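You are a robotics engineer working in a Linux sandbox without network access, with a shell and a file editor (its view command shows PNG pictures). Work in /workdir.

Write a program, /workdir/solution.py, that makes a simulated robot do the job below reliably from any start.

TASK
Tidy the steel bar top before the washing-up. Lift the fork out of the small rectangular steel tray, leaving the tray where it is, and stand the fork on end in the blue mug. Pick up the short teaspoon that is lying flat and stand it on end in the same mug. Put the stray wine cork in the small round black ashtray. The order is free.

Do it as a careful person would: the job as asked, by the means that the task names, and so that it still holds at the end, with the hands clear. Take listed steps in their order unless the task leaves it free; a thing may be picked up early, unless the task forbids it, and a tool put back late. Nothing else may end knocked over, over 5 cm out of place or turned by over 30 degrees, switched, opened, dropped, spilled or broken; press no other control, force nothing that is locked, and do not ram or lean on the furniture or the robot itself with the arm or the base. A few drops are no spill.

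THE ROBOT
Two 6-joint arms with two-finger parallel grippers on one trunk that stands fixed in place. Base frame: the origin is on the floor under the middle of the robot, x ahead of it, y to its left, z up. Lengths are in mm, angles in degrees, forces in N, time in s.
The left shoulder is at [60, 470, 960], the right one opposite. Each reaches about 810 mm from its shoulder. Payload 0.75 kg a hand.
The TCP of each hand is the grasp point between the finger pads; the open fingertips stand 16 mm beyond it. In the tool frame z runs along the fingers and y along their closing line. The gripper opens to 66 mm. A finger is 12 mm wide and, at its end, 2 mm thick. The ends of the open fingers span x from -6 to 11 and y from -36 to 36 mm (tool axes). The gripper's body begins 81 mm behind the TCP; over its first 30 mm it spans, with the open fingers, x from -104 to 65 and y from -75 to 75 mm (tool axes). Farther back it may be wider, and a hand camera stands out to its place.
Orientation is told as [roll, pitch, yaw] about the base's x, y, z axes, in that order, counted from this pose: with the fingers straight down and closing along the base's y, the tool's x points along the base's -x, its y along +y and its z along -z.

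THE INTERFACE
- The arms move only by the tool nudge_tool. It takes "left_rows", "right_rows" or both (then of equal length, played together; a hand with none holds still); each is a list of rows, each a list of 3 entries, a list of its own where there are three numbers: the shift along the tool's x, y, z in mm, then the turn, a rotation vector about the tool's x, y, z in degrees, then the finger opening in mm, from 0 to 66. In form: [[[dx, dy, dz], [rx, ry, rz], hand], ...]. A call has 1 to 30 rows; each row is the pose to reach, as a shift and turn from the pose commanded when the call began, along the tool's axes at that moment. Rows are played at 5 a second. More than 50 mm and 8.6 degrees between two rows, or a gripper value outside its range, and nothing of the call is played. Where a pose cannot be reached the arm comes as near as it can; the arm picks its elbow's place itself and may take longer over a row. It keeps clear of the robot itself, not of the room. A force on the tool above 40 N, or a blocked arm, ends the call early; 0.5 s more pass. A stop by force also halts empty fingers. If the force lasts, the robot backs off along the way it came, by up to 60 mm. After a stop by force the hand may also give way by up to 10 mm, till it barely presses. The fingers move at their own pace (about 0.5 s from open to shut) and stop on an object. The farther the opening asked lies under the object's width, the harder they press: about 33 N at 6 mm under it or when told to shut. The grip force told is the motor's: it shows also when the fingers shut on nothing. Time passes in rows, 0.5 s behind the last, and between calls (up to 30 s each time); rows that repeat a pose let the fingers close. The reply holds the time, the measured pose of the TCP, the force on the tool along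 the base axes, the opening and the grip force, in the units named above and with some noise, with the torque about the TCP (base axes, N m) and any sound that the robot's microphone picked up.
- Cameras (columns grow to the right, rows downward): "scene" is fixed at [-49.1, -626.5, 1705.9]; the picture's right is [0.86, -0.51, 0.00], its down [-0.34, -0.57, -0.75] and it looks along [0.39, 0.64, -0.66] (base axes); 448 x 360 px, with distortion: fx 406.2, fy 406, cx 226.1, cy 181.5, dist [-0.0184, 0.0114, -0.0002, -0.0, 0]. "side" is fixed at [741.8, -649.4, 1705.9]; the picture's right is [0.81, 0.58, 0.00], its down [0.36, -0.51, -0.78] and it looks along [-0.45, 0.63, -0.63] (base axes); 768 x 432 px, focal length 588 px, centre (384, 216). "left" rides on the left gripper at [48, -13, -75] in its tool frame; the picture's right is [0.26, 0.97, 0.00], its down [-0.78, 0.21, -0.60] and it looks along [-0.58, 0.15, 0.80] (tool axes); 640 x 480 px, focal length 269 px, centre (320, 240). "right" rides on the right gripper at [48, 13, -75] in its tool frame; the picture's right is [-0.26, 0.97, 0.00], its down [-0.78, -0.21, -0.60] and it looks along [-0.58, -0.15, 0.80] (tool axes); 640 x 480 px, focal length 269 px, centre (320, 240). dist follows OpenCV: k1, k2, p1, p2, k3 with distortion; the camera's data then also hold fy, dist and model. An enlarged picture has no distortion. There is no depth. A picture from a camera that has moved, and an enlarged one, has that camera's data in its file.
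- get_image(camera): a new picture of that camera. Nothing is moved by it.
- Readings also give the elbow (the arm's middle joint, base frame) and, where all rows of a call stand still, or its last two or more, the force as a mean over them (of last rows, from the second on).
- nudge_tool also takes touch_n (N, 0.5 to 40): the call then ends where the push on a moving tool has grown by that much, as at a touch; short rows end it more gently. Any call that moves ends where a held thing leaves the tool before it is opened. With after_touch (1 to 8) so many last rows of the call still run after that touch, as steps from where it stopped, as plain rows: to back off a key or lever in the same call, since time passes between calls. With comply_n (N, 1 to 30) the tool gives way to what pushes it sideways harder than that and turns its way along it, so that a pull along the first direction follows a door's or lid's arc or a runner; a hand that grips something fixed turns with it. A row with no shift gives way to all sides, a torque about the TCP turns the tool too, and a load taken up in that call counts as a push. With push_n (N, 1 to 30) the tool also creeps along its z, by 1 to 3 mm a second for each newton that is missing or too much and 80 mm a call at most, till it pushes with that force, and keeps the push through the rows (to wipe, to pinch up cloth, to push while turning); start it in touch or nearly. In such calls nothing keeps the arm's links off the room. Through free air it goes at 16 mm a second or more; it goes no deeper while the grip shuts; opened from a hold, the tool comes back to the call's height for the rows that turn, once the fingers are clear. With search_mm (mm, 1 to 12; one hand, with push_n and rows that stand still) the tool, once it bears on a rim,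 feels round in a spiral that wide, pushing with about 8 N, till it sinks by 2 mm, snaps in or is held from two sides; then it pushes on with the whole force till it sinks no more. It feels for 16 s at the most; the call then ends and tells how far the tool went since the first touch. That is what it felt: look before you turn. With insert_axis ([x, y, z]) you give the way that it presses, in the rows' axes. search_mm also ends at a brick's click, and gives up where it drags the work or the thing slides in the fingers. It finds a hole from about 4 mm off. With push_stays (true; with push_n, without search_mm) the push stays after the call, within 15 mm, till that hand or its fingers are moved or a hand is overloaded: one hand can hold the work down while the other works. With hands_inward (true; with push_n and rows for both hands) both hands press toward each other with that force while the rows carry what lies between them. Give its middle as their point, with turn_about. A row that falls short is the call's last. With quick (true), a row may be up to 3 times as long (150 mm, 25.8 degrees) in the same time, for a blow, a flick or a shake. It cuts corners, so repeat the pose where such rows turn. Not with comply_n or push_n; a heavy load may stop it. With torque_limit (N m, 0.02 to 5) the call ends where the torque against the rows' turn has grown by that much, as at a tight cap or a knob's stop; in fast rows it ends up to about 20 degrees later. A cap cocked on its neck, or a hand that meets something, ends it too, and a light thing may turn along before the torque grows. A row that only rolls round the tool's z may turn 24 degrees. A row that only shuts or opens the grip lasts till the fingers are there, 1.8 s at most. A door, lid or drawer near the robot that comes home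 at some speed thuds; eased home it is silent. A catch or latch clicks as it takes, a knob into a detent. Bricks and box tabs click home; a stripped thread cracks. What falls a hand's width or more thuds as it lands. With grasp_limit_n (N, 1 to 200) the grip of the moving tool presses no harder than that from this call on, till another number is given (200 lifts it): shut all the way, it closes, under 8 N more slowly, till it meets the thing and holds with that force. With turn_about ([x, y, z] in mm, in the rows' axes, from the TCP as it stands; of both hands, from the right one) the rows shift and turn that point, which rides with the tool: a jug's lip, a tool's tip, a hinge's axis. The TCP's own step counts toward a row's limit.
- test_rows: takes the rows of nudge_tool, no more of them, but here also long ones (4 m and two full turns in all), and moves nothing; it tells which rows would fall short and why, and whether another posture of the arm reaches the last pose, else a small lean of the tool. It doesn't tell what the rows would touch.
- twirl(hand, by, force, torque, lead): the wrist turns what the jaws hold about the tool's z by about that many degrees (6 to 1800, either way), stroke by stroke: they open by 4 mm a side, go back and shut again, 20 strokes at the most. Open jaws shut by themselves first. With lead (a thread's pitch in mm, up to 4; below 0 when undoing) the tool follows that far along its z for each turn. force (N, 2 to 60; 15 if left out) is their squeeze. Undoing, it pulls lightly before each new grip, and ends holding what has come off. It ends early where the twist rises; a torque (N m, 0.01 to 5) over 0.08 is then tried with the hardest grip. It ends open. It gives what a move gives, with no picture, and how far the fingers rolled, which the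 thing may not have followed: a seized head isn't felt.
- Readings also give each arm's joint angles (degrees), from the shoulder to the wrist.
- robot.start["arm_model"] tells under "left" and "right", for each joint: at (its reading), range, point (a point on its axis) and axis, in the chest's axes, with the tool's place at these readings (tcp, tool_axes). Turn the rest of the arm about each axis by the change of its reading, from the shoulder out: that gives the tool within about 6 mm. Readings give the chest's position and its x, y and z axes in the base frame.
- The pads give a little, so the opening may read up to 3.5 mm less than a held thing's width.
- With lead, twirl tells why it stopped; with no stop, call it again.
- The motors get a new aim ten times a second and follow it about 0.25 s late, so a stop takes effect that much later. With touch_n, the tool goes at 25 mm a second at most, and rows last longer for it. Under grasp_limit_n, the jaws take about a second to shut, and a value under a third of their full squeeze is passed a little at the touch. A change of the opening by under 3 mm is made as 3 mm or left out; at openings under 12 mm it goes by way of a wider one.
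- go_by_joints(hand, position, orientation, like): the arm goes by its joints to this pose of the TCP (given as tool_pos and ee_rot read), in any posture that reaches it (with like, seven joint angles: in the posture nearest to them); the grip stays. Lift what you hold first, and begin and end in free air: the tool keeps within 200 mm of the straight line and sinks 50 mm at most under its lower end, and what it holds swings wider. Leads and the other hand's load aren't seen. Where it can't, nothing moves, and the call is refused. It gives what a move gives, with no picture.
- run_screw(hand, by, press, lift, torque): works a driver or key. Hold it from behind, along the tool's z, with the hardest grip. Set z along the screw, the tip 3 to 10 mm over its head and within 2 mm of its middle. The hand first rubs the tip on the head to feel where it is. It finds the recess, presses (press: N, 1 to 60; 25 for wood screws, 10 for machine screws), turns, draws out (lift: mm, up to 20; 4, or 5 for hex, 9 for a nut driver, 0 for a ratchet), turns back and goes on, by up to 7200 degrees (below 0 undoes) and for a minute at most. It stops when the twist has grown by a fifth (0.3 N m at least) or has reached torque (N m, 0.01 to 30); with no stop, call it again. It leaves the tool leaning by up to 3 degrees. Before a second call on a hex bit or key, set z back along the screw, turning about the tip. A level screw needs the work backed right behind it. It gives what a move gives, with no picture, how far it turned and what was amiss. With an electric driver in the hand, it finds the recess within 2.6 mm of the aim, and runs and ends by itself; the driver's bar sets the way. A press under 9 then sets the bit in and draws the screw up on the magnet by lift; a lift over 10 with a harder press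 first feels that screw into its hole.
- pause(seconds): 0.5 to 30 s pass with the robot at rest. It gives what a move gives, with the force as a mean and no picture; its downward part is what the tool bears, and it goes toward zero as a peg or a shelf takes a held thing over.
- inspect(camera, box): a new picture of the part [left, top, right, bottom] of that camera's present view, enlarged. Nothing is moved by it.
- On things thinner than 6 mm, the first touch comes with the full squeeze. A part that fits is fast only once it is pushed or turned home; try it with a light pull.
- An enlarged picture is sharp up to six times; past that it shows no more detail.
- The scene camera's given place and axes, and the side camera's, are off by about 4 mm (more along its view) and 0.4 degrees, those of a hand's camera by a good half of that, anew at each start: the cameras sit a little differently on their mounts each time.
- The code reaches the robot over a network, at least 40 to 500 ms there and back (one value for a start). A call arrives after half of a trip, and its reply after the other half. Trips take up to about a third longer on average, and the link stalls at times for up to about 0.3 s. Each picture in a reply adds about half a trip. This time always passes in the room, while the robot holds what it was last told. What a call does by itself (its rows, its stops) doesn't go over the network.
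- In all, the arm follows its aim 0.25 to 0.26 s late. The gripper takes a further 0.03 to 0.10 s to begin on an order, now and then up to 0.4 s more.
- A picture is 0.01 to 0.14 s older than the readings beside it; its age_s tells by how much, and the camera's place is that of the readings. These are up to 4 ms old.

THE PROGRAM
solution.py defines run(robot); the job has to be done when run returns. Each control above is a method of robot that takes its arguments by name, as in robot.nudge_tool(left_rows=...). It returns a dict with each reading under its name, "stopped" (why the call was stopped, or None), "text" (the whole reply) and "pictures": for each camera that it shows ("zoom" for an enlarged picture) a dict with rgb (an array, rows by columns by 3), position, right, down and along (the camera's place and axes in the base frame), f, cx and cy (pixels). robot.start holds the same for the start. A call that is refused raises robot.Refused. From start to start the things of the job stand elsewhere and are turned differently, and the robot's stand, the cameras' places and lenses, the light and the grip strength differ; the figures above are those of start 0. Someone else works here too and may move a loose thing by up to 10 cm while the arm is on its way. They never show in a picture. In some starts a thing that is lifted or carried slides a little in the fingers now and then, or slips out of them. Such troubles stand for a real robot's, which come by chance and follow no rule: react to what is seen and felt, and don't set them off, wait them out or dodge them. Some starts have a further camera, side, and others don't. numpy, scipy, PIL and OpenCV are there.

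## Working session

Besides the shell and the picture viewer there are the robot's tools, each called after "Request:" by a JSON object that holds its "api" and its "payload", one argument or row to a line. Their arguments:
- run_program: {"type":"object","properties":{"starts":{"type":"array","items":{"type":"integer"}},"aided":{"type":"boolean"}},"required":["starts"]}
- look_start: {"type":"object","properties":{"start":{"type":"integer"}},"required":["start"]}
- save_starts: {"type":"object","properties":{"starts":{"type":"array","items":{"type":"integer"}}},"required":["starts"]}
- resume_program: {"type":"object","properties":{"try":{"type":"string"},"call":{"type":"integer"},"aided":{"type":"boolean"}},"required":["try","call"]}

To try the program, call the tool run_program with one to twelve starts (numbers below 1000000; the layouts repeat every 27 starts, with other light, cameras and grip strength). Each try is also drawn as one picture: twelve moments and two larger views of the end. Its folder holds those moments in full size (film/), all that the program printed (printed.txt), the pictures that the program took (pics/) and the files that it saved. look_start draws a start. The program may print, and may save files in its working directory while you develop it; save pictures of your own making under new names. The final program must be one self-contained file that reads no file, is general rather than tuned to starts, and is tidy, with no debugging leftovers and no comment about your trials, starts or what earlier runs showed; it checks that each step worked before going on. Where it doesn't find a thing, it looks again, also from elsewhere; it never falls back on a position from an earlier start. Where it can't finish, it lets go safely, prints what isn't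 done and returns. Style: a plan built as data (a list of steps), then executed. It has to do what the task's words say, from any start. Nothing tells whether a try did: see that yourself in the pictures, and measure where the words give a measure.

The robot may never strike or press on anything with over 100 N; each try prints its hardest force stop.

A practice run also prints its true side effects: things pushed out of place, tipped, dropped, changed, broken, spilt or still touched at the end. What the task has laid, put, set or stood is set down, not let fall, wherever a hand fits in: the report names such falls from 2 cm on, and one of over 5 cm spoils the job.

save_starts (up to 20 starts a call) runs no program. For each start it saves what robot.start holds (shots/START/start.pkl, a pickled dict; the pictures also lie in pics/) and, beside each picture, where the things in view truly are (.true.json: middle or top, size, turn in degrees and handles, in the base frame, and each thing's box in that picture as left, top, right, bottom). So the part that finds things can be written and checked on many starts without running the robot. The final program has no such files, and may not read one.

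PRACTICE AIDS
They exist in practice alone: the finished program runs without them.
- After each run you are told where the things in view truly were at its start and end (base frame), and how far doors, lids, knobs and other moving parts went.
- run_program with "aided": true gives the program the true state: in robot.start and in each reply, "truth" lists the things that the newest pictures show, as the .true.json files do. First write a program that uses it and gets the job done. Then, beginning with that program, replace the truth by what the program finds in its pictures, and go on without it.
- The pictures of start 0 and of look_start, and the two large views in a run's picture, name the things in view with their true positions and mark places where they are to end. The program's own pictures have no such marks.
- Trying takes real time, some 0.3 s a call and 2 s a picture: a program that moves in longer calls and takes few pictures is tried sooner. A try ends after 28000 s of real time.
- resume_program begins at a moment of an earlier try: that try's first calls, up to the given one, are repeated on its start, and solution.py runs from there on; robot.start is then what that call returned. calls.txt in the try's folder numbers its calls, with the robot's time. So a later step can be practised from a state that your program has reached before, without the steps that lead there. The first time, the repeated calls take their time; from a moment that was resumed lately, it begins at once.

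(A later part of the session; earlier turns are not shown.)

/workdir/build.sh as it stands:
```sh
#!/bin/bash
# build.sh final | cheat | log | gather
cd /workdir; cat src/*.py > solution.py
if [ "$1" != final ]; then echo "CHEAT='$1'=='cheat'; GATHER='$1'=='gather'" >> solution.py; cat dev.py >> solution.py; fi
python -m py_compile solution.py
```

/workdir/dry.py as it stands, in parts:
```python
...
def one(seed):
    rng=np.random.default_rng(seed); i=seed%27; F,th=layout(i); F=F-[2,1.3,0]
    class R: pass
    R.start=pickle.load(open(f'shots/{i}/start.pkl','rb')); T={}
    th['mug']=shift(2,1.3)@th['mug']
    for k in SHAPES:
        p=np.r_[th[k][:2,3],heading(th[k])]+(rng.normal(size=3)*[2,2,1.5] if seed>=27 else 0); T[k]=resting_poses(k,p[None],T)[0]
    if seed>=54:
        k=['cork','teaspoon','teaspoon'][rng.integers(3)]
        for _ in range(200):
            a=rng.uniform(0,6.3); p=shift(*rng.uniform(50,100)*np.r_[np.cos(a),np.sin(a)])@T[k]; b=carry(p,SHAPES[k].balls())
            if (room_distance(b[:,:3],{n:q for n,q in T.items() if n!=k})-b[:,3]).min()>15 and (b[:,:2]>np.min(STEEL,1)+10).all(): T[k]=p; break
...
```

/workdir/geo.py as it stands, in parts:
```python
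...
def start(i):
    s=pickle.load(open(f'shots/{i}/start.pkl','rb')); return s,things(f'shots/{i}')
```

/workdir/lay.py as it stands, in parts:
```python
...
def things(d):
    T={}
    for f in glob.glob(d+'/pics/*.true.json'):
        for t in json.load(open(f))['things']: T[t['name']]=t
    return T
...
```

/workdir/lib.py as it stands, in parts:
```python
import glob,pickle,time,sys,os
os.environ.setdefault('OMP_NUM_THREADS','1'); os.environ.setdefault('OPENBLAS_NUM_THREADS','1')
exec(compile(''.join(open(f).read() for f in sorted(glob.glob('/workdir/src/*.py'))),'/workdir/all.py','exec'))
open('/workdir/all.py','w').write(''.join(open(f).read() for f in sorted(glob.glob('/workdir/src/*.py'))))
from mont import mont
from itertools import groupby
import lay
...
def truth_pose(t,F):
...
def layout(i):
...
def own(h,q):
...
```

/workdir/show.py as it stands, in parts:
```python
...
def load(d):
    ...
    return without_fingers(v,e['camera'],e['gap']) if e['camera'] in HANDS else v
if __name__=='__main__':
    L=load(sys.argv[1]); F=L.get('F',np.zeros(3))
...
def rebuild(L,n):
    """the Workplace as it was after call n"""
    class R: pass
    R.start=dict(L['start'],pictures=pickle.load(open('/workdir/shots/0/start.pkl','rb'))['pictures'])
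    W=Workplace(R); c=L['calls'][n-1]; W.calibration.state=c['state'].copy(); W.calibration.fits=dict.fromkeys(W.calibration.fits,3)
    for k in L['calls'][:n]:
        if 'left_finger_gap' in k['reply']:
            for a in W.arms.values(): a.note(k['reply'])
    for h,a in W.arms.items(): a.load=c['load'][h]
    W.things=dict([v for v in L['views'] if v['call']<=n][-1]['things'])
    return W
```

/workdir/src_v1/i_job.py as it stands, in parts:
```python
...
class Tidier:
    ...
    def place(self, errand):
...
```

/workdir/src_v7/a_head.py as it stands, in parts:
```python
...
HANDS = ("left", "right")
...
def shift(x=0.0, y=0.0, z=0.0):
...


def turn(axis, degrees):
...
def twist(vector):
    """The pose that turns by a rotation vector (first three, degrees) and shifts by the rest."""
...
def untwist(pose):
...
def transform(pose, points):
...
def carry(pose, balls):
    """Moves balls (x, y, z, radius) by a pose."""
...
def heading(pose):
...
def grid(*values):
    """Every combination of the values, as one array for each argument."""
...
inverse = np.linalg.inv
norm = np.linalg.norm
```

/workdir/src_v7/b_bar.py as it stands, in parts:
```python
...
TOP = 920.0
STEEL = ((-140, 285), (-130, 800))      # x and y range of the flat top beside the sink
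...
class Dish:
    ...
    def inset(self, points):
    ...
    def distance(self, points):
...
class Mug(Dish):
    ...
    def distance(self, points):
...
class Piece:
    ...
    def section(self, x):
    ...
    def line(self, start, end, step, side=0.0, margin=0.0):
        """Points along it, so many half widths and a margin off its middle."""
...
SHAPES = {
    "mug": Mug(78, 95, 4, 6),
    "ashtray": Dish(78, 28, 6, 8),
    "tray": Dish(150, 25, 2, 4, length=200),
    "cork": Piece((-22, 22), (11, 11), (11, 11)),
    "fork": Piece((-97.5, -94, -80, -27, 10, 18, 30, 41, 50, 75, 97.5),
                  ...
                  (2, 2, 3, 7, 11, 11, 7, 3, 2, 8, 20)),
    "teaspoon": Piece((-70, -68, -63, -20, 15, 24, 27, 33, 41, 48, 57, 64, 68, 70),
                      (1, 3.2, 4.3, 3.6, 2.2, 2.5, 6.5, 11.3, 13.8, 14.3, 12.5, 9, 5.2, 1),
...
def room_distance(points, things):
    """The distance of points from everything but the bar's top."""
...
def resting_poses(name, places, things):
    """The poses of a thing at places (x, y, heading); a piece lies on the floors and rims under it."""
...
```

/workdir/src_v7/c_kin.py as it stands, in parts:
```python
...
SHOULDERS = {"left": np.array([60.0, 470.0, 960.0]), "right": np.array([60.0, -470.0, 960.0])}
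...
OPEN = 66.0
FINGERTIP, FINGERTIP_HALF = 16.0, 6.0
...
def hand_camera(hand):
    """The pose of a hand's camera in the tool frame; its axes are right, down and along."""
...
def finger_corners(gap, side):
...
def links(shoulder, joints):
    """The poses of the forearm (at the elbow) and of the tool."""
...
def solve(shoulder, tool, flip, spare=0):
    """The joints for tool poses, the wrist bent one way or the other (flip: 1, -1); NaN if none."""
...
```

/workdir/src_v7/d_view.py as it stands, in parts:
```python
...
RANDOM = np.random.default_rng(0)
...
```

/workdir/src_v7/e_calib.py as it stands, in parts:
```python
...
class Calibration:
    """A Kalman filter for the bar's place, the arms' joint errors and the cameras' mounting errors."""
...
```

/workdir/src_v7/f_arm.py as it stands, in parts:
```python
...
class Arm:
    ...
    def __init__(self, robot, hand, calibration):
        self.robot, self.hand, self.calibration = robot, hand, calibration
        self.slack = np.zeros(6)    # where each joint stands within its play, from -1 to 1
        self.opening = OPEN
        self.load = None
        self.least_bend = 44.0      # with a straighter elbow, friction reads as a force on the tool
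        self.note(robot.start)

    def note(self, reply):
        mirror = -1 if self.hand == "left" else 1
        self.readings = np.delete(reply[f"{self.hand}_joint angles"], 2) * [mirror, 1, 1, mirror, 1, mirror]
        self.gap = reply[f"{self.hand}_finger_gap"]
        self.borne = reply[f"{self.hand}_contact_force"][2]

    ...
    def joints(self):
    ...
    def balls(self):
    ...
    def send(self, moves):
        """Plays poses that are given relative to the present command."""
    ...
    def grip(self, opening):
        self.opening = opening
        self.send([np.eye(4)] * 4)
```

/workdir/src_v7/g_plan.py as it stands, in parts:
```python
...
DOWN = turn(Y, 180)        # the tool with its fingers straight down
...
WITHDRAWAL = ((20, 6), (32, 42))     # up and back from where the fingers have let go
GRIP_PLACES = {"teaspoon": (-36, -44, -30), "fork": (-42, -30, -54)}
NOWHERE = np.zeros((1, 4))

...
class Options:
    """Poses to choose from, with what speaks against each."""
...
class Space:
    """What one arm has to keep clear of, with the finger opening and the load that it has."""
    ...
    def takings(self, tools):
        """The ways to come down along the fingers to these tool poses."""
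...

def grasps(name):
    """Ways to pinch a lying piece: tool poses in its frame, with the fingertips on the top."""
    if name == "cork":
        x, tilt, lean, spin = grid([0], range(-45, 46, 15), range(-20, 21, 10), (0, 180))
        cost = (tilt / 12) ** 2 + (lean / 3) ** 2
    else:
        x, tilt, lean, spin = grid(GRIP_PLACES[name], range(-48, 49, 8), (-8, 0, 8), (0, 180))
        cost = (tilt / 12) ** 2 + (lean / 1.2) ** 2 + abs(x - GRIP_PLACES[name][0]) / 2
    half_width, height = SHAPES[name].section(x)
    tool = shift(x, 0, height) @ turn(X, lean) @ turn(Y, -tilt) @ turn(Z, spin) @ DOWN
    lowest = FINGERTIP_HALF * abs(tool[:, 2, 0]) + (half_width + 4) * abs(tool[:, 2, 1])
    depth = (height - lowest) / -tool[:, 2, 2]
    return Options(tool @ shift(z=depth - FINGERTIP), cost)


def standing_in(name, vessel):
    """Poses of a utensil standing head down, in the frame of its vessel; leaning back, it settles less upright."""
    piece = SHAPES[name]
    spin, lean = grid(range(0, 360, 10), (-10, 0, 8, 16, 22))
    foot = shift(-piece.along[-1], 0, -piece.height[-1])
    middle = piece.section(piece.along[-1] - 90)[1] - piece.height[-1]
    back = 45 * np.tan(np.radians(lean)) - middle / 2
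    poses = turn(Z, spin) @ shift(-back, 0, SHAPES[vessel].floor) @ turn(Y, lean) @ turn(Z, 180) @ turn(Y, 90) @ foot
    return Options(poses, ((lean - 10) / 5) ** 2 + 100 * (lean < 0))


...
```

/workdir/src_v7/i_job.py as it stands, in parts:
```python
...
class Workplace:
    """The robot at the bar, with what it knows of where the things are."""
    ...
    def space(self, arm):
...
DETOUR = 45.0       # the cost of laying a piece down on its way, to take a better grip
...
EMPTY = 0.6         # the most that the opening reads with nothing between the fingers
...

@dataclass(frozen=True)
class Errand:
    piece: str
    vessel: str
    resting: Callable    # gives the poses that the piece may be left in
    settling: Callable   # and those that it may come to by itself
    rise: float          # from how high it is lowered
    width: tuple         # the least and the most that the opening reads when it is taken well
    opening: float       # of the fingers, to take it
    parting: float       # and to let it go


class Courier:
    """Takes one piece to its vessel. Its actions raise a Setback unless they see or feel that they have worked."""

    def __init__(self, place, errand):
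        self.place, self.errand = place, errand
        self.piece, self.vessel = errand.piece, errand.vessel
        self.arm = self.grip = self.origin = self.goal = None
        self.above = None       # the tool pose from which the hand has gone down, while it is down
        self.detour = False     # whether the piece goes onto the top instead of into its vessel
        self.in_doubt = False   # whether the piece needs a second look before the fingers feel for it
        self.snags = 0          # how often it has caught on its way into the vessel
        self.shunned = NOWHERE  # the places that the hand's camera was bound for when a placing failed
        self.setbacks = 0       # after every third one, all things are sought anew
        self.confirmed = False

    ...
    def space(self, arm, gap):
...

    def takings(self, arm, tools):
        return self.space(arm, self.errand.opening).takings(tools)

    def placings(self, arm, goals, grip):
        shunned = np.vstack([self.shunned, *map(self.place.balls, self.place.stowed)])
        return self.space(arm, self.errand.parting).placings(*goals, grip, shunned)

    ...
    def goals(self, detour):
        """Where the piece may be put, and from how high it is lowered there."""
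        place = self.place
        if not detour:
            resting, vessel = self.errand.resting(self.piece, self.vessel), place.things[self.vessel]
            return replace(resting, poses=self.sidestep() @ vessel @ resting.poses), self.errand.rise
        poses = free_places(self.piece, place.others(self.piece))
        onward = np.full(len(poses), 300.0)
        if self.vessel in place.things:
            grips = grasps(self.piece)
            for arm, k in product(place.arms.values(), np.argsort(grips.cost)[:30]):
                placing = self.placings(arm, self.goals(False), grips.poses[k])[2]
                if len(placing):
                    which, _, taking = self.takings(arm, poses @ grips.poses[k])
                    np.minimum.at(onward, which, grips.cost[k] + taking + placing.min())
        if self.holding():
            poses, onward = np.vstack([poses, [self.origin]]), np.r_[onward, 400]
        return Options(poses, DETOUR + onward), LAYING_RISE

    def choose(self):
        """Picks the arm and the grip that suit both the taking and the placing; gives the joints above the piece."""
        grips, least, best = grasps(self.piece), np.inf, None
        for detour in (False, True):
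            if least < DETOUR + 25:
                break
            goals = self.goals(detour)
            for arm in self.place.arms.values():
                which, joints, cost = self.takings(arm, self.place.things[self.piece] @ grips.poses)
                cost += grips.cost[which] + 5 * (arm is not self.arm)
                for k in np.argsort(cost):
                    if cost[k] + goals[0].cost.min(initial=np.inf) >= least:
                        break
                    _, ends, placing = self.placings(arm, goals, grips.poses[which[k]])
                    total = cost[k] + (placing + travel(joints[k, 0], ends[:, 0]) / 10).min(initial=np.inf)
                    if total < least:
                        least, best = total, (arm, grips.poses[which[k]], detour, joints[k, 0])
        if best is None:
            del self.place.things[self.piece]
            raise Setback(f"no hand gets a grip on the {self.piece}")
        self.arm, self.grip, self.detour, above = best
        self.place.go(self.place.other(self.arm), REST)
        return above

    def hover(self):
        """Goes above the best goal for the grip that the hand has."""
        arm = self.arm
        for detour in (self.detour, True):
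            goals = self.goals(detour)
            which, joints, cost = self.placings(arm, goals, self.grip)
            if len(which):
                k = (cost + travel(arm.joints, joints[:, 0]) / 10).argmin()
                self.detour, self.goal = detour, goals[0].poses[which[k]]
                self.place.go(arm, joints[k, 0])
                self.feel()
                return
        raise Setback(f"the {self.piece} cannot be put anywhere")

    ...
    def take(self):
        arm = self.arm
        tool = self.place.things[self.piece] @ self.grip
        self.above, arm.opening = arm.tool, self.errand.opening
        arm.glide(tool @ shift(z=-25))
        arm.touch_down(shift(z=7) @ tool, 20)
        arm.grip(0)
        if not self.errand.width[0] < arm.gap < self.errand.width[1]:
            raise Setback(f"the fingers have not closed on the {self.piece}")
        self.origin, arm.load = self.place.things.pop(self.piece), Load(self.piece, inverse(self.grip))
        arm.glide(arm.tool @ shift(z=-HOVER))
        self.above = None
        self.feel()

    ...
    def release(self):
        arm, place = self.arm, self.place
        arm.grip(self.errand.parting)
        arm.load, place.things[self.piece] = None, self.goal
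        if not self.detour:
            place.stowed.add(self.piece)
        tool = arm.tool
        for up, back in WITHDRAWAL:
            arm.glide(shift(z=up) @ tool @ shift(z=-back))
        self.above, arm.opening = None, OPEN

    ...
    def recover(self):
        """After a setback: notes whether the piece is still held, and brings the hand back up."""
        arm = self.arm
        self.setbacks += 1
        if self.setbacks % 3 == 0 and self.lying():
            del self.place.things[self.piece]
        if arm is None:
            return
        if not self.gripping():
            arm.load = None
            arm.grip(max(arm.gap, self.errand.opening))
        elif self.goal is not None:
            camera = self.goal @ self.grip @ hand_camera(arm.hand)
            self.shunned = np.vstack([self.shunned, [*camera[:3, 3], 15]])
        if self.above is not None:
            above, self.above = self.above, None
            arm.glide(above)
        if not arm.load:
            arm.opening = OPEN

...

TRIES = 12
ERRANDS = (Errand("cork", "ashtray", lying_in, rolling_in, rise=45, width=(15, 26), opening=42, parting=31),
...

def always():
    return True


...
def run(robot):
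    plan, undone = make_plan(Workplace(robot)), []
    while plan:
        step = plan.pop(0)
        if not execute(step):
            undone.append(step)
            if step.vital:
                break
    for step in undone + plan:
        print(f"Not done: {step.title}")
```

```bash
cd /workdir && head -5 runs/033_start107/printed.txt && python - <<'E'
def sub(f,a,b):
    s=open(f).read(); assert s.count(a)==1,(f,a,s.count(a)); open(f,'w').write(s.replace(a,b))
sub('src/f_arm.py','''        self.opening = opening
        self.send(''','''        self.opening = min(opening, OPEN)
        self.send(''')
E
cat > fuzz.py <<'E'
"""fault injection on a kinematic stand-in: fuzz.py FROM TO [severity]"""
from show import *
from multiprocessing import Pool
from collections import Counter
import io,contextlib,lib,traceback
cv2.setNumThreads(1); G=lib.__dict__
SEV=float(sys.argv[3]) if len(sys.argv)>3 else 1
VES={'cork':'ashtray','teaspoon':'mug','fork':'mug'}
class Refused(Exception): pass
class Fake:
    Refused=Refused
    def __init__(s,seed):
        s.rng=rng=np.random.default_rng(seed); i=seed%27; F,th=layout(i); s.F=F-[2,1.3,0]
        s.start=pickle.load(open(f'shots/{i}/start.pkl','rb')); s.T=T={}; th['mug']=shift(2,1.3)@th['mug']
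        for k in SHAPES: T[k]=resting_poses(k,(np.r_[th[k][:2,3],heading(th[k])]+rng.normal(size=3)*[2,2,1.5])[None],T)[0]
        s.q={h:own(h,s.start[h+'_joint angles']) for h in HANDS}; s.sh={h:SHOULDERS[h]-s.F for h in HANDS}
        s.cmd={h:s.tool(h) for h in HANDS}; s.gap=dict.fromkeys(HANDS,66.); s.held=dict.fromkeys(HANDS); s.fz=dict.fromkeys(HANDS,0.)
        s.inside=set(); s.ev=[]; s.bad=[]; s.n=0; s.gone=set(); s.snag=None; s.budget=Counter()
    def p(s,x,kind=None,most=99):
        if s.rng.random()<x*SEV and s.budget[kind]<most: s.budget[kind]+=1; return True
        return False
    def tool(s,h): return links(s.sh[h],s.q[h])[1]
    def reply(s,stopped=None):
        r={'stopped':stopped}
        for h in HANDS:
            m=-1 if h=='left' else 1
            r[h+'_joint angles']=np.round(np.insert(s.q[h]*[m,1,1,m,1,m],2,0),1).tolist(); r[h+'_finger_gap']=round(s.gap[h]+s.rng.normal()*.1,1); r[h+'_contact_force']=[0,0,s.fz[h]+s.rng.normal()*2]
        return r
    def free_spot(s,k,p,lo,hi,spin):
        for j in range(400):
            a=s.rng.uniform(0,6.3); xy=p[:2,3]+s.rng.uniform(lo,hi+j/4)*np.r_[np.cos(a),np.sin(a)]
            q=resting_poses(k,np.r_[xy,heading(p)+s.rng.uniform(-spin,spin)][None],{n:t for n,t in s.T.items() if n!=k})[0]; b=carry(q,SHAPES[k].balls())
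            if (room_distance(b[:,:3],{n:t for n,t in s.T.items() if n!=k and not(k=='fork' and n=='tray')})-b[:,3]).min()>(8 if lo else 0) and (b[:,:2]>np.min(STEEL,1)+5).all(): return q
        return p
    def let(s,h,slip):
        k,rel=s.held[h]; s.held[h]=None; p=s.tool(h)@rel; b=carry(p,SHAPES[k].balls()); low=b[b[:,2].argmin()]; v=s.T[VES[k]]
        if norm((p[:2,3] if k=='cork' else low[:2])-v[:2,3])<(16 if k=='cork' else 30):
            P=v@(rolling_in if k=='cork' else leaning_in)(k,VES[k]); s.T[k]=P[s.rng.integers(len(P))] if k=='cork' or s.p(.2) else P[norm(P[:,:3,0]-p[:3,0]*[3,3,1],axis=1).argmin()]; s.inside.add(k); s.ev.append(k[0]+'>in')
        else: s.T[k]=s.free_spot(k,p,0,25 if slip else 2,40 if slip else 1); s.ev.append(k[0]+'>top')
        if not slip and low[2]-low[3]>TOP+30: s.bad.append(f'dropped {k} from {low[2]-low[3]-TOP:.0f}')
    def nudge_tool(s,**k):
        (key,rows),=k.items(); h=key[:-5]; s.n+=1; prev=np.eye(4)
        if s.n>1500: raise RuntimeError('endless')
        if not 1<=len(rows)<=30: s.bad.append('rows'); raise Refused('rows')
        for d,r,o in rows:
            p=twist([*r,*d]); u=untwist(inverse(prev)@p); prev=p
            if not 0<=o<=66 or norm(u[:3])>8.6 or norm(u[3:])>50: s.bad.append(f'refused {u} {o}'); raise Refused('limit')
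        base=s.cmd[h]; stopped=None; moving=norm(rows[-1][0])>10
        fault=None
        if moving and s.held[h] and s.p(.07,'slip',4): fault='slip'
        elif moving and s.p(.02,'force',4): fault='force'
        if fault: rows=rows[:s.rng.integers(1,len(rows)+1)]
        for d,r,o in rows:
            s.cmd[h]=t=base@twist([*r,*d]); floor=TOP
            if s.held[h]:
                n,rel=s.held[h]; pts=transform(t@rel,SHAPES[n].line(SHAPES[n].along[0],SHAPES[n].along[-1],2.5)); low=pts[pts[:,2].argmin()]; bottom=low[2]-(11 if n=='cork' else 1)
                if norm(low[:2]-s.T[VES[n]][:2,3])<32 and bottom<TOP+90:
                    if s.snag is None: s.snag=n!='cork' and s.p(.2,'snag',4)
                    floor+=6+35*s.snag
                else: s.snag=None
            else:
                pts=transform(t,np.vstack([finger_corners(s.gap[h],x) for x in(-1,1)])); low=pts[pts[:,2].argmin()]; bottom=low[2]
            if floor==TOP and SHAPES['tray'].inset(transform(inverse(s.T['tray']),low[None]))[0]>3: floor+=4
            pen=max(0,floor-bottom); s.fz[h]=pen*.8+5*(pen>0)
            J=np.array([solve(s.sh[h],shift(z=pen)@t,f,spare=6) for f in(1,-1)]); c=np.nan_to_num(abs(J-s.q[h]).max(1),nan=999)
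            if c.min()<999: s.q[h]=J[c.argmin()]
            if s.held[h] and o>s.gap[h]+1: s.let(h,False)
            if not s.held[h]:
                for n in set(VES)&set(s.T)-s.inside:
                    at=(inverse(s.T[n])@s.tool(h))[:3,3]; w=19.5 if n=='cork' else 7.5
                    if o<w<s.gap[h] and abs(at[0])<SHAPES[n].along[-1] and abs(at[1])<10 and at[2]<26 and not s.p(.1,'miss',3):
                        s.held[h]=n,inverse(s.tool(h))@s.T.pop(n); s.gap[h]=w; s.ev.append(n[0]+h[0]); break
                else: s.gap[h]=o
        if fault=='slip' and s.held[h]: s.ev.append('slip'); s.let(h,True); s.gap[h]=0.; stopped='the held thing left the tool'
        if fault=='force': s.ev.append('force'); stopped='force on the tool'
        if stopped: s.cmd[h]=s.tool(h)
        if moving and s.p(.025,'move',2):
            n=s.rng.choice(['cork','teaspoon','ashtray','mug'])
            if n in s.T and n not in s.inside and not any(VES[x]==n for x in s.inside) and min(norm(s.tool(g)[:3,3]-s.T[n][:3,3]) for g in HANDS)>150:
                s.T[n]=s.free_spot(n,s.T[n],30,70,60); s.ev.append('moved '+n)
        return s.reply(stopped)
    def picture(s,c):
        p=dict(s.start['pictures'][c])
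        if c in HANDS:
            t=shift(*s.F)@s.tool(c)@hand_camera(c); p.update(position=t[:3,3],right=t[:3,0],down=t[:3,1],along=t[:3,2])
        return p
    def get_image(s,camera): return {'pictures':{camera:s.picture(camera)}}
    def inspect(s,camera,box):
        hh,w=s.start['pictures'][camera]['rgb'].shape[:2]
        if not(0<=box[0]<box[2]<=w and 0<=box[1]<box[3]<=hh): s.bad.append(f'box {box}')
        return {'pictures':{'zoom':s.picture(camera)}}
def one(seed):
    R=Fake(seed); T=R.T
    def learn(s,view,camera,*a): s.state[:2]=R.F[:2]; s.fits[camera]+=1; s.fits['bar']+=1; return view
    def noisy(p): return shift(*R.rng.normal(size=2))@p
    def detect(name,views,area,things):
        if name not in T or R.p(.08) or (name in R.inside and (name!='cork' or R.rng.random()<.5)): return None
        p=T[name]; return noisy(p) if ((p[:2,3]>np.min(area,1))&(p[:2,3]<np.max(area,1))).all() else None
    def again(name,views,pose,things): return noisy(T[name]) if name in T and norm((T[name]-pose)[:2,3])<12 and not R.p(.15) else None
    def inside(name,views,ves,poses,things):
        return (T[name],not R.p(.3)) if name in R.inside else (ves@poses[R.rng.integers(len(poses))],False)
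    Calibration.learn=learn; G.update(detect=detect,detect_again=again,detect_inside=inside,turned_to_handle=lambda m,v,t:m,give=lambda j:(np.zeros(6),np.full(6,1e-3)),RANDOM=np.random.default_rng(0))
    out=io.StringIO(); t0=time.time()
    with contextlib.redirect_stdout(out):
        try: run(R)
        except Exception: R.bad.append(traceback.format_exc(limit=-3))
    lines=out.getvalue().splitlines(); ok=len(R.inside)==3 and not R.bad and not any('Not done' in l for l in lines)
    if ok: return f'{seed} ok {len(lines)} setbacks {time.time()-t0:.0f}s'
    return f"{seed} FAIL {' '.join(R.ev)} | {R.bad[:3]} | {[(k.replace('Setback: ',''),len(list(g))) for k,g in groupby(lines)]} | { {k:np.r_[v[:2,3],heading(v)].round().tolist() for k,v in T.items()} }"
if __name__=='__main__':
    for l in Pool(2).imap(one,range(int(sys.argv[1]),int(sys.argv[2]))): print(l,flush=True)
E
timeout 500 python fuzz.py 0 4 0; timeout 400 python fuzz.py 0 10
```

```text
Setback: the cork is not seen under the hand
Setback: the left arm refused a move: 66.1 is not a number from 0 to 66
Setback: the left arm refused a move: 66.1 is not a number from 0 to 66
Setback: the left arm refused a move: 66.1 is not a number from 0 to 66
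Setback: the left arm refused a move: 66.1 is not a number from 0 to 66
0 ok 0 setbacks 23s
1 ok 0 setbacks 12s
2 ok 0 setbacks 12s
3 ok 0 setbacks 14s
0 ok 7 setbacks 39s
1 ok 5 setbacks 14s
2 ok 2 setbacks 15s
3 ok 8 setbacks 24s
4 ok 0 setbacks 13s
5 ok 4 setbacks 22s
6 ok 1 setbacks 14s
7 ok 4 setbacks 14s
8 ok 2 setbacks 21s
9 ok 4 setbacks 13s
```

```bash
cd /workdir && ./build.sh final; python fuzz.py 10 170 1.5 > fuzz1.txt 2>&1; grep -c " ok " fuzz1.txt; grep -v " ok " fuzz1.txt | cut -c1-1200
```

```text
Still running in the background as job /tmp/bash_jobs.1000/9746add6207e (pid 10057).
```

```bash
cd /workdir && wc -l fuzz1.txt; grep -v " ok " fuzz1.txt | cut -c1-1500
```

```text
63 fuzz1.txt
10 FAIL cl c>in force moved teaspoon force tr slip t>top force force tl slip t>top fr f>in | [] | [('the cork is not where it was', 1), ('the teaspoon is not where it was', 1), ('the left arm stopped: force on the tool', 1), ('the fingers have not closed on the teaspoon', 1), ('the right arm stopped: force on the tool', 1), ('the right arm stopped: the held thing left the tool', 1), ('the right arm stopped: force on the tool', 1), ('the teaspoon is not seen under the hand', 1), ('the left arm stopped: force on the tool', 1), ('the teaspoon is not seen under the hand', 1), ('the teaspoon is not where it was', 1), ('the left arm stopped: the held thing left the tool', 1), ('no hand gets a grip on the teaspoon', 2), ('Not done: put the teaspoon in the mug', 1)] | {'mug': [99.0, 170.0, -1.0], 'ashtray': [17.0, 379.0, 70.0], 'tray': [2.0, 2.0, 146.0], 'cork': [13.0, 390.0, -180.0], 'teaspoon': [49.0, 202.0, -128.0], 'fork': [92.0, 141.0, 128.0]}
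14 FAIL force moved teaspoon cl c>in force tr t>in force fr slip f>top force | [] | [('the cork is not where it was', 1), ('the right arm stopped: force on the tool', 1), ('the cork is not where it was', 1), ('the left arm stopped: force on the tool', 1), ('the right arm cannot go straight there', 2), ('the fork is not where it was', 1), ('the left arm stopped: force on the tool', 1), ('the fork is not where it was', 1), ('the fork is not seen under the hand', 1), ('the fork is not where it was', 1), ('the right arm stopped: the held thing left the tool', 1), ('no hand gets a grip on the fork', 2), ('the right arm stopped: force on the tool', 1), ('no hand gets a grip on the fork', 3), ('Not done: put the fork in the mug', 1)] | {'mug': [231.0, 120.0, -96.0], 'ashtray': [-59.0, 431.0, 41.0], 'tray': [0.0, 1.0, 147.0], 'cork': [-65.0, 431.0, -179.0], 'teaspoon': [211.0, 114.0, 18.0], 'fork': [228.0, -4.0, 131.0]}
17 FAIL cl c>in tl slip t>top force tl t>top tr slip t>top fr slip f>top force force force fr slip f>top fr f>in | [] | [('the left arm stopped: the held thing left the tool', 1), ('the left arm stopped: force on the tool', 1), ('the teaspoon is not seen under the hand', 1), ('the teaspoon is not where it was', 1), ('the right arm stopped: the held thing left the tool', 1), ('no hand gets a grip on the teaspoon', 6), ('the right arm stopped: the held thing left the tool', 1), ('the right arm stopped: force on the tool', 1), ('the left arm stopped: force on the tool', 1), ('the right arm stopped: force on the tool', 1), ('the right arm stopped: the held thing left the tool', 1), ('the fork is not seen under the hand', 1), ('the fingers have not closed on the fork', 1), ('Not done: put the teaspoon in the mug', 1)] | {'mug': [197.0, 162.0, 11.0], 'ashtray': [-108.0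, 397.0, 96.0], 'tray': [-2.0, -2.0, 145.0], 'cork': [-105.0, 391.0, 136.0], 'teaspoon': [139.0, 148.0, -83.0], 'fork': [179.0, 187.0, -4.0]}
23 FAIL moved mug cl c>in tl force slip t>top tr slip t>top tr slip t>top force tl slip t>top tl t>top force tr force t>top fr f>in | [] | [('the left arm stopped: force on the tool', 1), ('the left arm stopped: the held thing left the tool', 1), ('the right arm stopped: the held thing left the tool', 1), ('the teaspoon is not seen under the hand', 1), ('the right arm stopped: the held thing left the tool', 1), ('the left arm stopped: force on the tool', 1), ('the mug is not in sight', 1), ('the left arm stopped: the held thing left the tool', 1), ('the mug is not in sight', 1), ('the right arm stopped: force on the tool', 1), ('the right arm cannot go straight there', 1), ('the right arm stopped: force on the tool', 1), ('the fingers have not closed on the fork', 1), ('the fork is not seen under the hand', 1), ('Not done: put the teaspoon in the mug', 1)] | {'mug': [110.0, 109.0, 39.0], 'ashtray': [-87.0, 320.0, 61.0], 'tray': [2.0, 1.0, 146.0], 'cork': [-95.0, 332.0, 71.0], 'teaspoon': [30.0, 181.0, 29.0], 'fork': [116.0, 137.0, -120.0]}
28 FAIL moved ashtray force moved teaspoon force force cl slip c>in force tl slip t>top tl slip t>top fr f>top fl slip f>top fl f>in | [] | [('the fingers have not closed on the cork', 1), ('the cork is not where it was', 1), ('the cork is not seen under the hand', 1), ('the left arm stopped: force on the tool', 1), ('the right arm stopped: force on the tool', 1), ('the left arm stopped: force on the tool', 1), ('the left arm stopped: the held thing left the tool', 1), ('the right arm stopped: force on the tool', 1), ('the left arm stopped: the held thing left the tool', 1), ('the teaspoon is not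 in the mug', 1), ('the fingers have not closed on the teaspoon', 1), ('the left arm stopped: the held thing left the tool', 1), ('no hand gets a grip on the teaspoon', 8), ('the fork is not seen under the hand', 1), ('the fork is not where it was', 1), ('the left arm stopped: the held thing left the tool', 1), ('the fork is not where it was', 1), ('Not done: put the teaspoon in the mug', 1)] | {'mug': [97.0, 187.0, 6.0], 'ashtray': [-61.0, 372.0, 136.0], 'tray': [-0.0, -2.0, 146.0], 'cork': [-59.0, 390.0, -154.0], 'teaspoon': [19.0, 224.0, 65.0], 'fork': [95.0, 211.0, -66.0]}
33 FAIL cl c>in force force force force moved teaspoon tr t>top tr slip t>top moved teaspoon tr slip t>top tr t>in fr slip f>top | [] | [('the right arm stopped: force on the tool', 1), ('the teaspoon is not where it was', 1), ('the left arm stopped: force on the tool', 2), ('the right arm stopped: force on the tool', 1), ('the teaspoon is not seen under the hand', 1), ('the right arm stopped: the held thing left the tool', 2), ('the fingers have not closed on the fork', 1), ('the right arm stopped: the held thing left the tool', 1), ('no hand gets a grip on the fork', 10), ('Not done: put the fork in the mug', 1)] | {'mug': [204.0, 126.0, -104.0], 'ashtray': [-77.0, 428.0, 154.0], 'tray': [-0.0, 1.0, 148.0], 'cork': [-74.0, 425.0, -176.0], 'teaspoon': [226.0, 111.0, -149.0], 'fork': [208.0, 58.0, -140.0]}
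38 FAIL moved ashtray force cl slip c>top force moved cork force cl slip c>in force fr f>in | [] | [('the left arm stopped: force on the tool', 1), ('the left arm stopped: the held thing left the tool', 1), ('the left arm stopped: force on the tool', 1), ('the fingers have not closed on the cork', 1), ('the right arm stopped: force on the tool', 1), ('the left arm stopped: the held thing left the tool', 1), ('no hand gets a grip on the teaspoon', 1), ('the right arm stopped: force on the tool', 1), ('no hand gets a grip on the teaspoon', 10), ('the fork is not seen under the hand', 1), ('Not done: put the teaspoon in the mug', 1)] | {'mug': [210.0, 153.0, 113.0], 'ashtray': [-12.0, 212.0, -48.0], 'tray': [-2.0, 2.0, 145.0], 'teaspoon': [-51.0, 156.0, 178.0], 'cork': [-12.0, 196.0, 22.0], 'fork': [217.0, 125.0, 122.0]}
39 FAIL moved ashtray moved ashtray cl c>in tr slip t>in force fr slip f>top fr slip f>top force force | [] | [('the fingers have not closed on the teaspoon', 1), ('the right arm stopped: the held thing left the tool', 1), ('the right arm stopped: force on the tool', 1), ('the right arm stopped: the held thing left the tool', 2), ('no hand gets a grip on the fork', 5), ('the right arm stopped: force on the tool', 1), ('no hand gets a grip on the fork', 3), ('the right arm stopped: force on the tool', 1), ('Not done: put the fork in the mug', 1)] | {'mug': [190.0, 116.0, -84.0], 'ashtray': [-19.0, 595.0, 44.0], 'tray': [1.0, 4.0, 144.0], 'cork': [-22.0, 582.0, -166.0], 'teaspoon': [167.0, 124.0, 54.0], 'fork': [207.0, -3.0, 134.0]}
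45 FAIL force cl moved mug c>in tr slip t>top force force force fr f>in | [] | [('the left arm stopped: force on the tool', 1), ('the fingers have not closed on the cork', 1), ('the fingers have not closed on the teaspoon', 1), ('the right arm stopped: the held thing left the tool', 1), ('no hand gets a grip on the teaspoon', 3), ('the left arm stopped: force on the tool', 1), ('no hand gets a grip on the teaspoon', 2), ('the left arm stopped: force on the tool', 2), ('no hand gets a grip on the teaspoon', 2), ('the fork is not seen under the hand', 1), ('Not done: put the teaspoon in the mug', 1)] | {'mug': [166.0, 99.0, -46.0], 'ashtray': [-77.0, 495.0, -76.0], 'tray': [1.0, 1.0, 144.0], 'cork': [-63.0, 498.0, 64.0], 'teaspoon': [206.0, 162.0, 161.0], 'fork': [141.0, 110.0, -82.0]}
47 FAIL force force cl c>in tr slip t>top force moved teaspoon tr t>top tr slip t>top tl force t>top tr slip t>top fr slip f>top fr f>in | [] | [('the left arm stopped: force on the tool', 2), ('the right arm stopped: the held thing left the tool', 1), ('the right arm stopped: force on the tool', 1), ('no hand gets a grip on the teaspoon', 1), ('the teaspoon is not seen under the hand', 1), ('the teaspoon has caught on something', 2), ('the right arm stopped: the held thing left the tool', 1), ('the teaspoon is not seen under the hand', 1), ('the left arm stopped: force on the tool', 1), ('the right arm stopped: the held thing left the tool', 1), ('the fork is not seen under the hand', 1), ('the mug is not where it was', 1), ('the right arm stopped: the held thing left the tool', 1), ('Not done: put the teaspoon in the mug', 1)] | {'mug': [232.0, 175.0, -129.0], 'ashtray': [-76.0, 504.0, -150.0], 'tray': [-1.0, -1.0, 145.0], 'cork': [-88.0, 514.0, -140.0], 'teaspoon': [121.0, 190.0, 116.0],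 'fork': [250.0, 199.0, -75.0]}
52 FAIL cl c>in force tr force slip t>top force tr force t>top tl slip t>top tr t>top fr f>in | [] | [('the left arm stopped: force on the tool', 1), ('the fingers have not closed on the teaspoon', 1), ('the teaspoon is not where it was', 1), ('the right arm stopped: force on the tool', 1), ('the right arm stopped: the held thing left the tool', 1), ('the right arm stopped: force on the tool', 2), ('the left arm stopped: the held thing left the tool', 1), ('the teaspoon is not where it was', 2), ('the teaspoon is not seen under the hand', 1), ('the fork has caught on something', 1), ('Not done: put the teaspoon in the mug', 1)] | {'mug': [99.0, 172.0, -0.0], 'ashtray': [-91.0, 447.0, -57.0], 'tray': [0.0, 0.0, 143.0], 'cork': [-91.0, 447.0, 73.0], 'teaspoon': [-69.0, 229.0, -90.0], 'fork': [93.0, 194.0, -120.0]}
54 FAIL cl slip c>top force force force moved mug force tr t>in fr slip f>top fr f>top fr f>in | [] | [('the cork is not where it was', 1), ('the left arm stopped: the held thing left the tool', 1), ('no hand gets a grip on the cork', 1), ('the left arm stopped: force on the tool', 1), ('the right arm stopped: force on the tool', 1), ('no hand gets a grip on the cork', 3), ('the left arm stopped: force on the tool', 2), ('no hand gets a grip on the cork', 2), ('the teaspoon is not seen under the hand', 1), ('the right arm stopped: the held thing left the tool', 1), ('the fork is not where it was', 1), ('Not done: put the cork in the ashtray', 1)] | {'mug': [235.0, 141.0, 92.0], 'ashtray': [-75.0, 499.0, 49.0], 'tray': [-1.0, 0.0, 147.0], 'cork': [-47.0, 453.0, 24.0], 'teaspoon': [220.0, 137.0, -22.0], 'fork': [240.0, 111.0, 152.0]}
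58 FAIL force cl slip c>top force moved teaspoon moved mug force force tr slip t>in fr f>in | [] | [('the left arm stopped: force on the tool', 1), ('the cork is not seen under the hand', 1), ('the left arm stopped: the held thing left the tool', 1), ('the right arm stopped: force on the tool', 1), ('no hand gets a grip on the cork', 3), ('the left arm stopped: force on the tool', 1), ('no hand gets a grip on the cork', 1), ('the cork is not in the ashtray', 1), ('the right arm stopped: force on the tool', 1), ('no hand gets a grip on the cork', 1), ('the right arm stopped: the held thing left the tool', 1), ('the teaspoon is not in the mug', 1), ('the fork is not where it was', 1), ('the fingers have not closed on the fork', 1), ('the fork is not where it was', 1), ('Not done: put the cork in the ashtray', 1)] | {'mug': [147.0, 122.0, 31.0], 'ashtray': [-105.0, 419.0, -102.0], 'tray': [1.0, 0.0, 144.0], 'cork': [-54.0, 383.0, -114.0], 'teaspoon': [136.0, 143.0, -143.0], 'fork': [120.0, 114.0, -2.0]}
66 FAIL force force moved ashtray moved teaspoon cl slip c>in force force tr t>in fr slip f>top | [] | [('the right arm stopped: force on the tool', 1), ('the left arm stopped: force on the tool', 1), ('the fingers have not closed on the cork', 1), ('the left arm stopped: the held thing left the tool', 1), ('the left arm stopped: force on the tool', 1), ('the right arm stopped: force on the tool', 1), ('the fork is not seen under the hand', 1), ('the right arm cannot go straight there', 2), ('the right arm stopped: the held thing left the tool', 1), ('no hand gets a grip on the fork', 9), ('Not done: put the fork in the mug', 1)] | {'mug': [191.0, 114.0, -85.0], 'ashtray': [-45.0, 472.0, 101.0], 'tray': [1.0, 2.0, 146.0], 'cork': [-40.0, 479.0, -119.0], 'teaspoon': [200.0, 91.0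, -175.0], 'fork': [195.0, 189.0, 163.0]}
71 FAIL moved cork moved teaspoon force force force tl slip t>top tl t>top tr slip t>in force fr slip f>in | [] | [('no hand gets a grip on the cork', 2), ('the left arm stopped: force on the tool', 1), ('no hand gets a grip on the cork', 1), ('the left arm stopped: force on the tool', 1), ('no hand gets a grip on the cork', 3), ('the right arm stopped: force on the tool', 1), ('no hand gets a grip on the cork', 3), ('the left arm stopped: the held thing left the tool', 1), ('the right arm cannot go straight there', 2), ('the right arm stopped: the held thing left the tool', 1), ('the left arm stopped: force on the tool', 1), ('the teaspoon is not in the mug', 1), ('the right arm stopped: the held thing left the tool', 1), ('Not done: put the cork in the ashtray', 1)] | {'mug': [194.0, 163.0, 12.0], 'ashtray': [-105.0, 402.0, 97.0], 'tray': [1.0, -3.0, 144.0], 'cork': [-42.0, 414.0, -95.0], 'teaspoon': [190.0, 137.0, 144.0], 'fork': [222.0, 170.0, 177.0]}
```

```bash
cd /workdir && kill -- -$(cat /tmp/bash_jobs.1000/9746add6207e/pid) 2>/dev/null; wc -l fuzz1.txt; grep -c " ok " fuzz1.txt; grep FAIL fuzz1.txt | grep -v "| \[\] |" | cut -c1-900; grep FAIL fuzz1.txt | grep -v "no hand gets" | tail -n +4 | cut -c1-1000
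cat > t65.py <<'E'
from show import *
import fuzz
def gset(name,places,tilts,leans):
    x,tilt,lean,spin=grid(places,tilts,leans,(0,180)); hw,h=SHAPES[name].section(x)
    tool=shift(x,0,h)@turn(X,lean)@turn(Y,-tilt)@turn(Z,spin)@DOWN
    lowest=6*abs(tool[:,2,0])+(hw+4)*abs(tool[:,2,1]); return tool@shift(z=(h-lowest)/-tool[:,2,2]-16)
SETS={'cork':{'std':grasps('cork').poses,'wide':gset('cork',(-12,0,12),range(-45,46,15),range(-30,31,15))},
 'teaspoon':{'std':grasps('teaspoon').poses,'places':gset('teaspoon',(-56,-36,-14,10),range(-48,49,12),(-8,0,8)),'wide':gset('teaspoon',(-56,-36,-14,10),range(-60,61,15),(-20,-10,0,10,20)),'wider':gset('teaspoon',(-56,-36,-14,10),range(-60,61,15),(-30,-15,0,15,30))},
 'fork':{'std':grasps('fork').poses,'places':gset('fork',(-72,-42,-14,12),range(-48,49,12),(-8,0,8)),'wide':gset('fork',(-72,-42,-14,12),range(-60,61,15),(-20,-10,0,10,20)),'wider':gset('fork',(-72,-42,-14,12),range(-60,61,15),(-30,-15,0,15,30))}}
OP={'cork':42,'teaspoon':30,'fork':24}
from collections import Counter
for name in SETS:
    C=Counter(); N=0
    for seed in range(27):
        R=fuzz.Fake(seed); W=Workplace(R); W.calibration.state[:2]=R.F[:2]; rng=R.rng
        th={k:v for k,v in R.T.items() if k in('mug','ashtray','tray') or list(SETS).index(k)>list(SETS).index(name)}
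        for j in range(8):
            a,b=R.T[name],R.T[fuzz.VES[name]]; R.T=dict(th); u=rng.uniform(); p=shift(*(b-a)[:3,3]*u*[1,1,0])@a
            p=R.free_spot(name,p,0,45,60); R.T={**th,name:a}; N+=1
            for key,g in SETS[name].items():
                for tag,t,op in(('',th,OP[name]),('+nodish',{k:v for k,v in th.items() if k!='ashtray'},OP[name])):
                    if tag and key!='wide': continue
                    C[key+tag]+=any(len(Space(arm,t,op,NOWHERE).takings(p@g)[0]) for arm in W.arms.values())
    print(name,N,{k:round(v/N,2) for k,v in C.items()},flush=True)
E
timeout 570 python t65.py
```

```text
104 fuzz1.txt
80
108 FAIL moved ashtray cl c>in tr slip t>top tr slip t>top moved teaspoon force force tl slip t>top force tl slip t>top tl t>top tr t>top fr f>in | [] | [('the right arm stopped: the held thing left the tool', 2), ('the left arm stopped: force on the tool', 2), ('the fingers have not closed on the teaspoon', 2), ('the teaspoon is not where it was', 1), ('the left arm stopped: the held thing left the tool', 1), ('the right arm stopped: force on the tool', 1), ('the left arm stopped: the held thing left the tool', 1), ('the right arm cannot go straight there', 2), ('the fingers have not closed on the fork', 1), ('Not done: put the teaspoon in the mug', 1)] | {'mug': [207.0, 154.0, 87.0], 'ashtray': [-67.0, 536.0, 35.0], 'tray': [-4.0, -0.0, 146.0], 'cork': [-83.0, 529.0, 145.0], 'teaspoon': [-20.0, 179.0, 30.0], 'fork': [211.0, 183.0, -63.0]}
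cork 216 {'std': 0.79, 'wide': 0.86, 'wide+nodish': 1.0}
teaspoon 216 {'std': 0.76, 'places': 0.81, 'wide': 0.88, 'wide+nodish': 0.88, 'wider': 0.94}
fork 216 {'std': 0.62, 'places': 0.78, 'wide': 0.86, 'wide+nodish': 0.86, 'wider': 0.94}
```

```bash
cd /workdir && python - <<'E'
def sub(f,a,b):
    s=open(f).read(); assert s.count(a)==1,(f,a,s.count(a)); open(f,'w').write(s.replace(a,b))
s=open('src/g_plan.py').read()
old=s[s.index('def grasps(name):'):s.index('def standing_in(')]
sub('src/g_plan.py',old,'''@dataclass(frozen=True)
class Pinch:
    """A way to grip a lying piece."""
    places: tuple       # along it, the best one first
    leans: range        # of the fingers, towards their closing line
    width: tuple        # the least and the most that the opening reads when it is taken well
    opening: float      # of the fingers, to take it
    parting: float      # and to let it go
    spin: float = 0     # of the closing line, from across the piece

    def grasps(self, name):
        """Tool poses in the piece's frame, with the fingertips on the top and both fingers deep enough."""
        x, tilt, lean, spin = grid(self.places, range(-48, 49, 8), self.leans, (self.spin, self.spin + 180))
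        cost = (tilt / 12) ** 2 + 44 * (lean / max(self.leans)) ** 2 + abs(x - self.places[0]) / 2
        half_width, height = SHAPES[name].section(x)
        tool = shift(x, 0, height) @ turn(Z, spin) @ turn(X, lean) @ turn(Y, -tilt) @ DOWN
        lowest = FINGERTIP_HALF * abs(tool[:, 2, 0]) + (half_width + 4) * abs(tool[:, 2, 1])
        tool = tool @ shift(z=(height - lowest) / -tool[:, 2, 2] - FINGERTIP)
        deep = (self.opening / 2 + half_width) * abs(tool[:, 2, 1]) < height + 0.5
        return Options(tool[deep], cost[deep])


''')
sub('src/g_plan.py','GRIP_PLACES = {"teaspoon": (-36, -44, -30), "fork": (-42, -30, -54)}\n','')
f='src/i_job.py'
sub(f,'''    width: tuple         # the least and the most that the opening reads when it is taken well
    opening: float       # of the fingers, to take it
    parting: float       # and to let it go
''','''    usual: Pinch
    makeshifts: tuple    # pinches that only serve to bring it out of an awkward place
''')
sub(f,'''        self.piece, self.vessel = errand.piece, errand.vessel
''','''        self.piece, self.vessel, self.pinch = errand.piece, errand.vessel, errand.usual
''')
sub(f,'''    def takings(self, arm, tools):
        return self.space(arm, self.errand.opening).takings(tools)

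    def placings(self, arm, goals, grip):''','''    def takings(self, arm, pinch, tools):
        return self.space(arm, pinch.opening).takings(tools)

    def placings(self, arm, pinch, goals, grip):''')
sub(f,'self.space(arm, self.errand.parting).placings','self.space(arm, pinch.parting).placings')
sub(f,'''            grips = grasps(self.piece)
''','''            pinch = self.errand.usual
            grips = pinch.grasps(self.piece)
''')
sub(f,'self.placings(arm, self.goals(False), grips.poses[k])[2]','self.placings(arm, pinch, self.goals(False), grips.poses[k])[2]')
sub(f,'self.takings(arm, poses @ grips.poses[k])','self.takings(arm, pinch, poses @ grips.poses[k])')
sub(f,'''        grips, least, best = grasps(self.piece), np.inf, None
        for detour in (False, True):
            if least < DETOUR + 25:
                break
            goals = self.goals(detour)
''','''        usual, least, best = self.errand.usual, np.inf, None
        for pinch, detour in [(usual, False), *product((usual, *self.errand.makeshifts), [True])]:
            if best and (least < DETOUR + 25 or pinch is not usual):
                break
            grips, goals = pinch.grasps(self.piece), self.goals(detour)
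''')
sub(f,'self.takings(arm, self.place.things[self.piece] @ grips.poses)','self.takings(arm, pinch, self.place.things[self.piece] @ grips.poses)')
sub(f,'self.placings(arm, goals, grips.poses[which[k]])','self.placings(arm, pinch, goals, grips.poses[which[k]])')
sub(f,'(arm, grips.poses[which[k]], detour, joints[k, 0])','(arm, pinch, grips.poses[which[k]], detour, joints[k, 0])')
sub(f,'self.arm, self.grip, self.detour, above = best','self.arm, self.pinch, self.grip, self.detour, above = best')
sub(f,'self.placings(arm, goals, self.grip)','self.placings(arm, self.pinch, goals, self.grip)')
sub(f,'arm.tool, self.errand.opening','arm.tool, self.pinch.opening')
sub(f,'self.errand.width[0] < arm.gap < self.errand.width[1]','self.pinch.width[0] < arm.gap < self.pinch.width[1]')
sub(f,'arm.grip(self.errand.parting)','arm.grip(self.pinch.parting)')
sub(f,'max(arm.gap, self.errand.opening)','max(arm.gap, self.pinch.opening)')
s=open(f).read()
old=s[s.index('TRIES = 12'):s.index('def always():')]
sub(f,old,'''TRIES = 20
THIN = (EMPTY, 14)
ERRANDS = (
    Errand("cork", "ashtray", lying_in, rolling_in, rise=45,
           usual=Pinch((0,), range(-20, 21, 10), (15, 26), opening=42, parting=31),
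           makeshifts=(Pinch((0, -12, 12), range(-20, 21, 10), (15, 26), opening=34, parting=31),
                       Pinch((0,), range(-10, 11, 10), (36, 50), opening=58, parting=54, spin=90))),
    Errand("teaspoon", "mug", standing_in, leaning_in, rise=122,
           usual=Pinch((-36, -44, -30), range(-8, 9, 8), THIN, opening=30, parting=22),
           makeshifts=(Pinch((-14, 4, -34, -54), range(-30, 31, 10), THIN, opening=22, parting=22),)),
    Errand("fork", "mug", standing_in, leaning_in, rise=140,
           usual=Pinch((-42, -30, -54), range(-8, 9, 8), THIN, opening=24, parting=22),
           makeshifts=(Pinch((-14, 10, -42, -70), range(-30, 31, 10), THIN, opening=22, parting=22),)),
)


''')
E
cat > t65.py <<'E'
from show import *
import fuzz
from collections import Counter
for i,e in enumerate(ERRANDS):
    name=e.piece; C=Counter(); N=0; P=(e.usual,*e.makeshifts); print([len(p.grasps(name).cost) for p in P]); miss=[]
    for seed in range(27):
        R=fuzz.Fake(seed); W=Workplace(R); W.calibration.state[:2]=R.F[:2]; rng=R.rng
        th={k:v for k,v in R.T.items() if k in('mug','ashtray','tray') or k in [x.piece for x in ERRANDS[i+1:]]}
        for j in range(8):
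            a,b=R.T[name],R.T[fuzz.VES[name]]; R.T=dict(th); u=rng.uniform(); p=shift(*(b-a)[:3,3]*u*[1,1,0])@a
            p=R.free_spot(name,p,0,45,60); R.T={**th,name:a}; N+=1
            for k,pin in enumerate(P):
                if any(len(Space(arm,th,pin.opening,NOWHERE).takings(p@pin.grasps(name).poses)[0]) for arm in W.arms.values()): C[k]+=1; break
            else:
                bl=carry(p,SHAPES[name].balls()); miss.append((int(p[0,3]+R.F[0]),int(p[2,3]-TOP),{k:int((SHAPES[k].distance(transform(inverse(v),bl[:,:3]))-bl[:,3]).min()) for k,v in th.items() if (SHAPES[k].distance(transform(inverse(v),bl[:,:3]))-bl[:,3]).min()<25}))
    print(name,N,{k:round(v/N,2) for k,v in sorted(C.items())},miss[:14],flush=True)
E
timeout 570 python t65.py
```

```text
[130, 390, 78]
cork 216 {0: 0.8, 1: 0.12, 2: 0.03} [(336, 8, {'ashtray': 1}), (366, 8, {'ashtray': 0}), (420, 8, {'ashtray': 0}), (424, 8, {'ashtray': 2}), (316, 8, {'ashtray': 1}), (316, 8, {'ashtray': 0}), (442, 8, {'ashtray': 2}), (343, 8, {'ashtray': 1}), (376, 8, {'ashtray': 1})]
[234, 572]
teaspoon 216 {0: 0.76, 1: 0.17} [(651, 0, {'mug': 3}), (502, 0, {'mug': 3, 'tray': 15}), (502, 0, {'mug': 5, 'tray': 18}), (629, 0, {'mug': 2}), (597, 0, {'mug': 2}), (560, 0, {'mug': 6}), (675, 0, {'mug': 2}), (678, 0, {'mug': 0}), (593, 0, {'mug': 1}), (593, 0, {'mug': 8}), (592, 0, {'mug': 0}), (529, 0, {'mug': 2}), (534, 0, {'mug': 0}), (503, 0, {'mug': 5})]
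[234, 572]
fork 216 {0: 0.62, 1: 0.27} [(651, 0, {'mug': 3}), (629, 0, {'mug': 7}), (634, 0, {'mug': 1, 'tray': 1}), (466, 0, {'tray': 4}), (656, 0, {'mug': 6}), (518, 0, {'tray': 7}), (671, 0, {'mug': 2}), (602, 0, {'mug': 9}), (567, 0, {'mug': 2}), (471, 0, {'mug': 5, 'tray': -5}), (658, 0, {'mug': 3}), (545, 0, {'mug': 6, 'tray': 0}), (589, 0, {'mug': 1}), (572, 0, {'mug': 1})]
```

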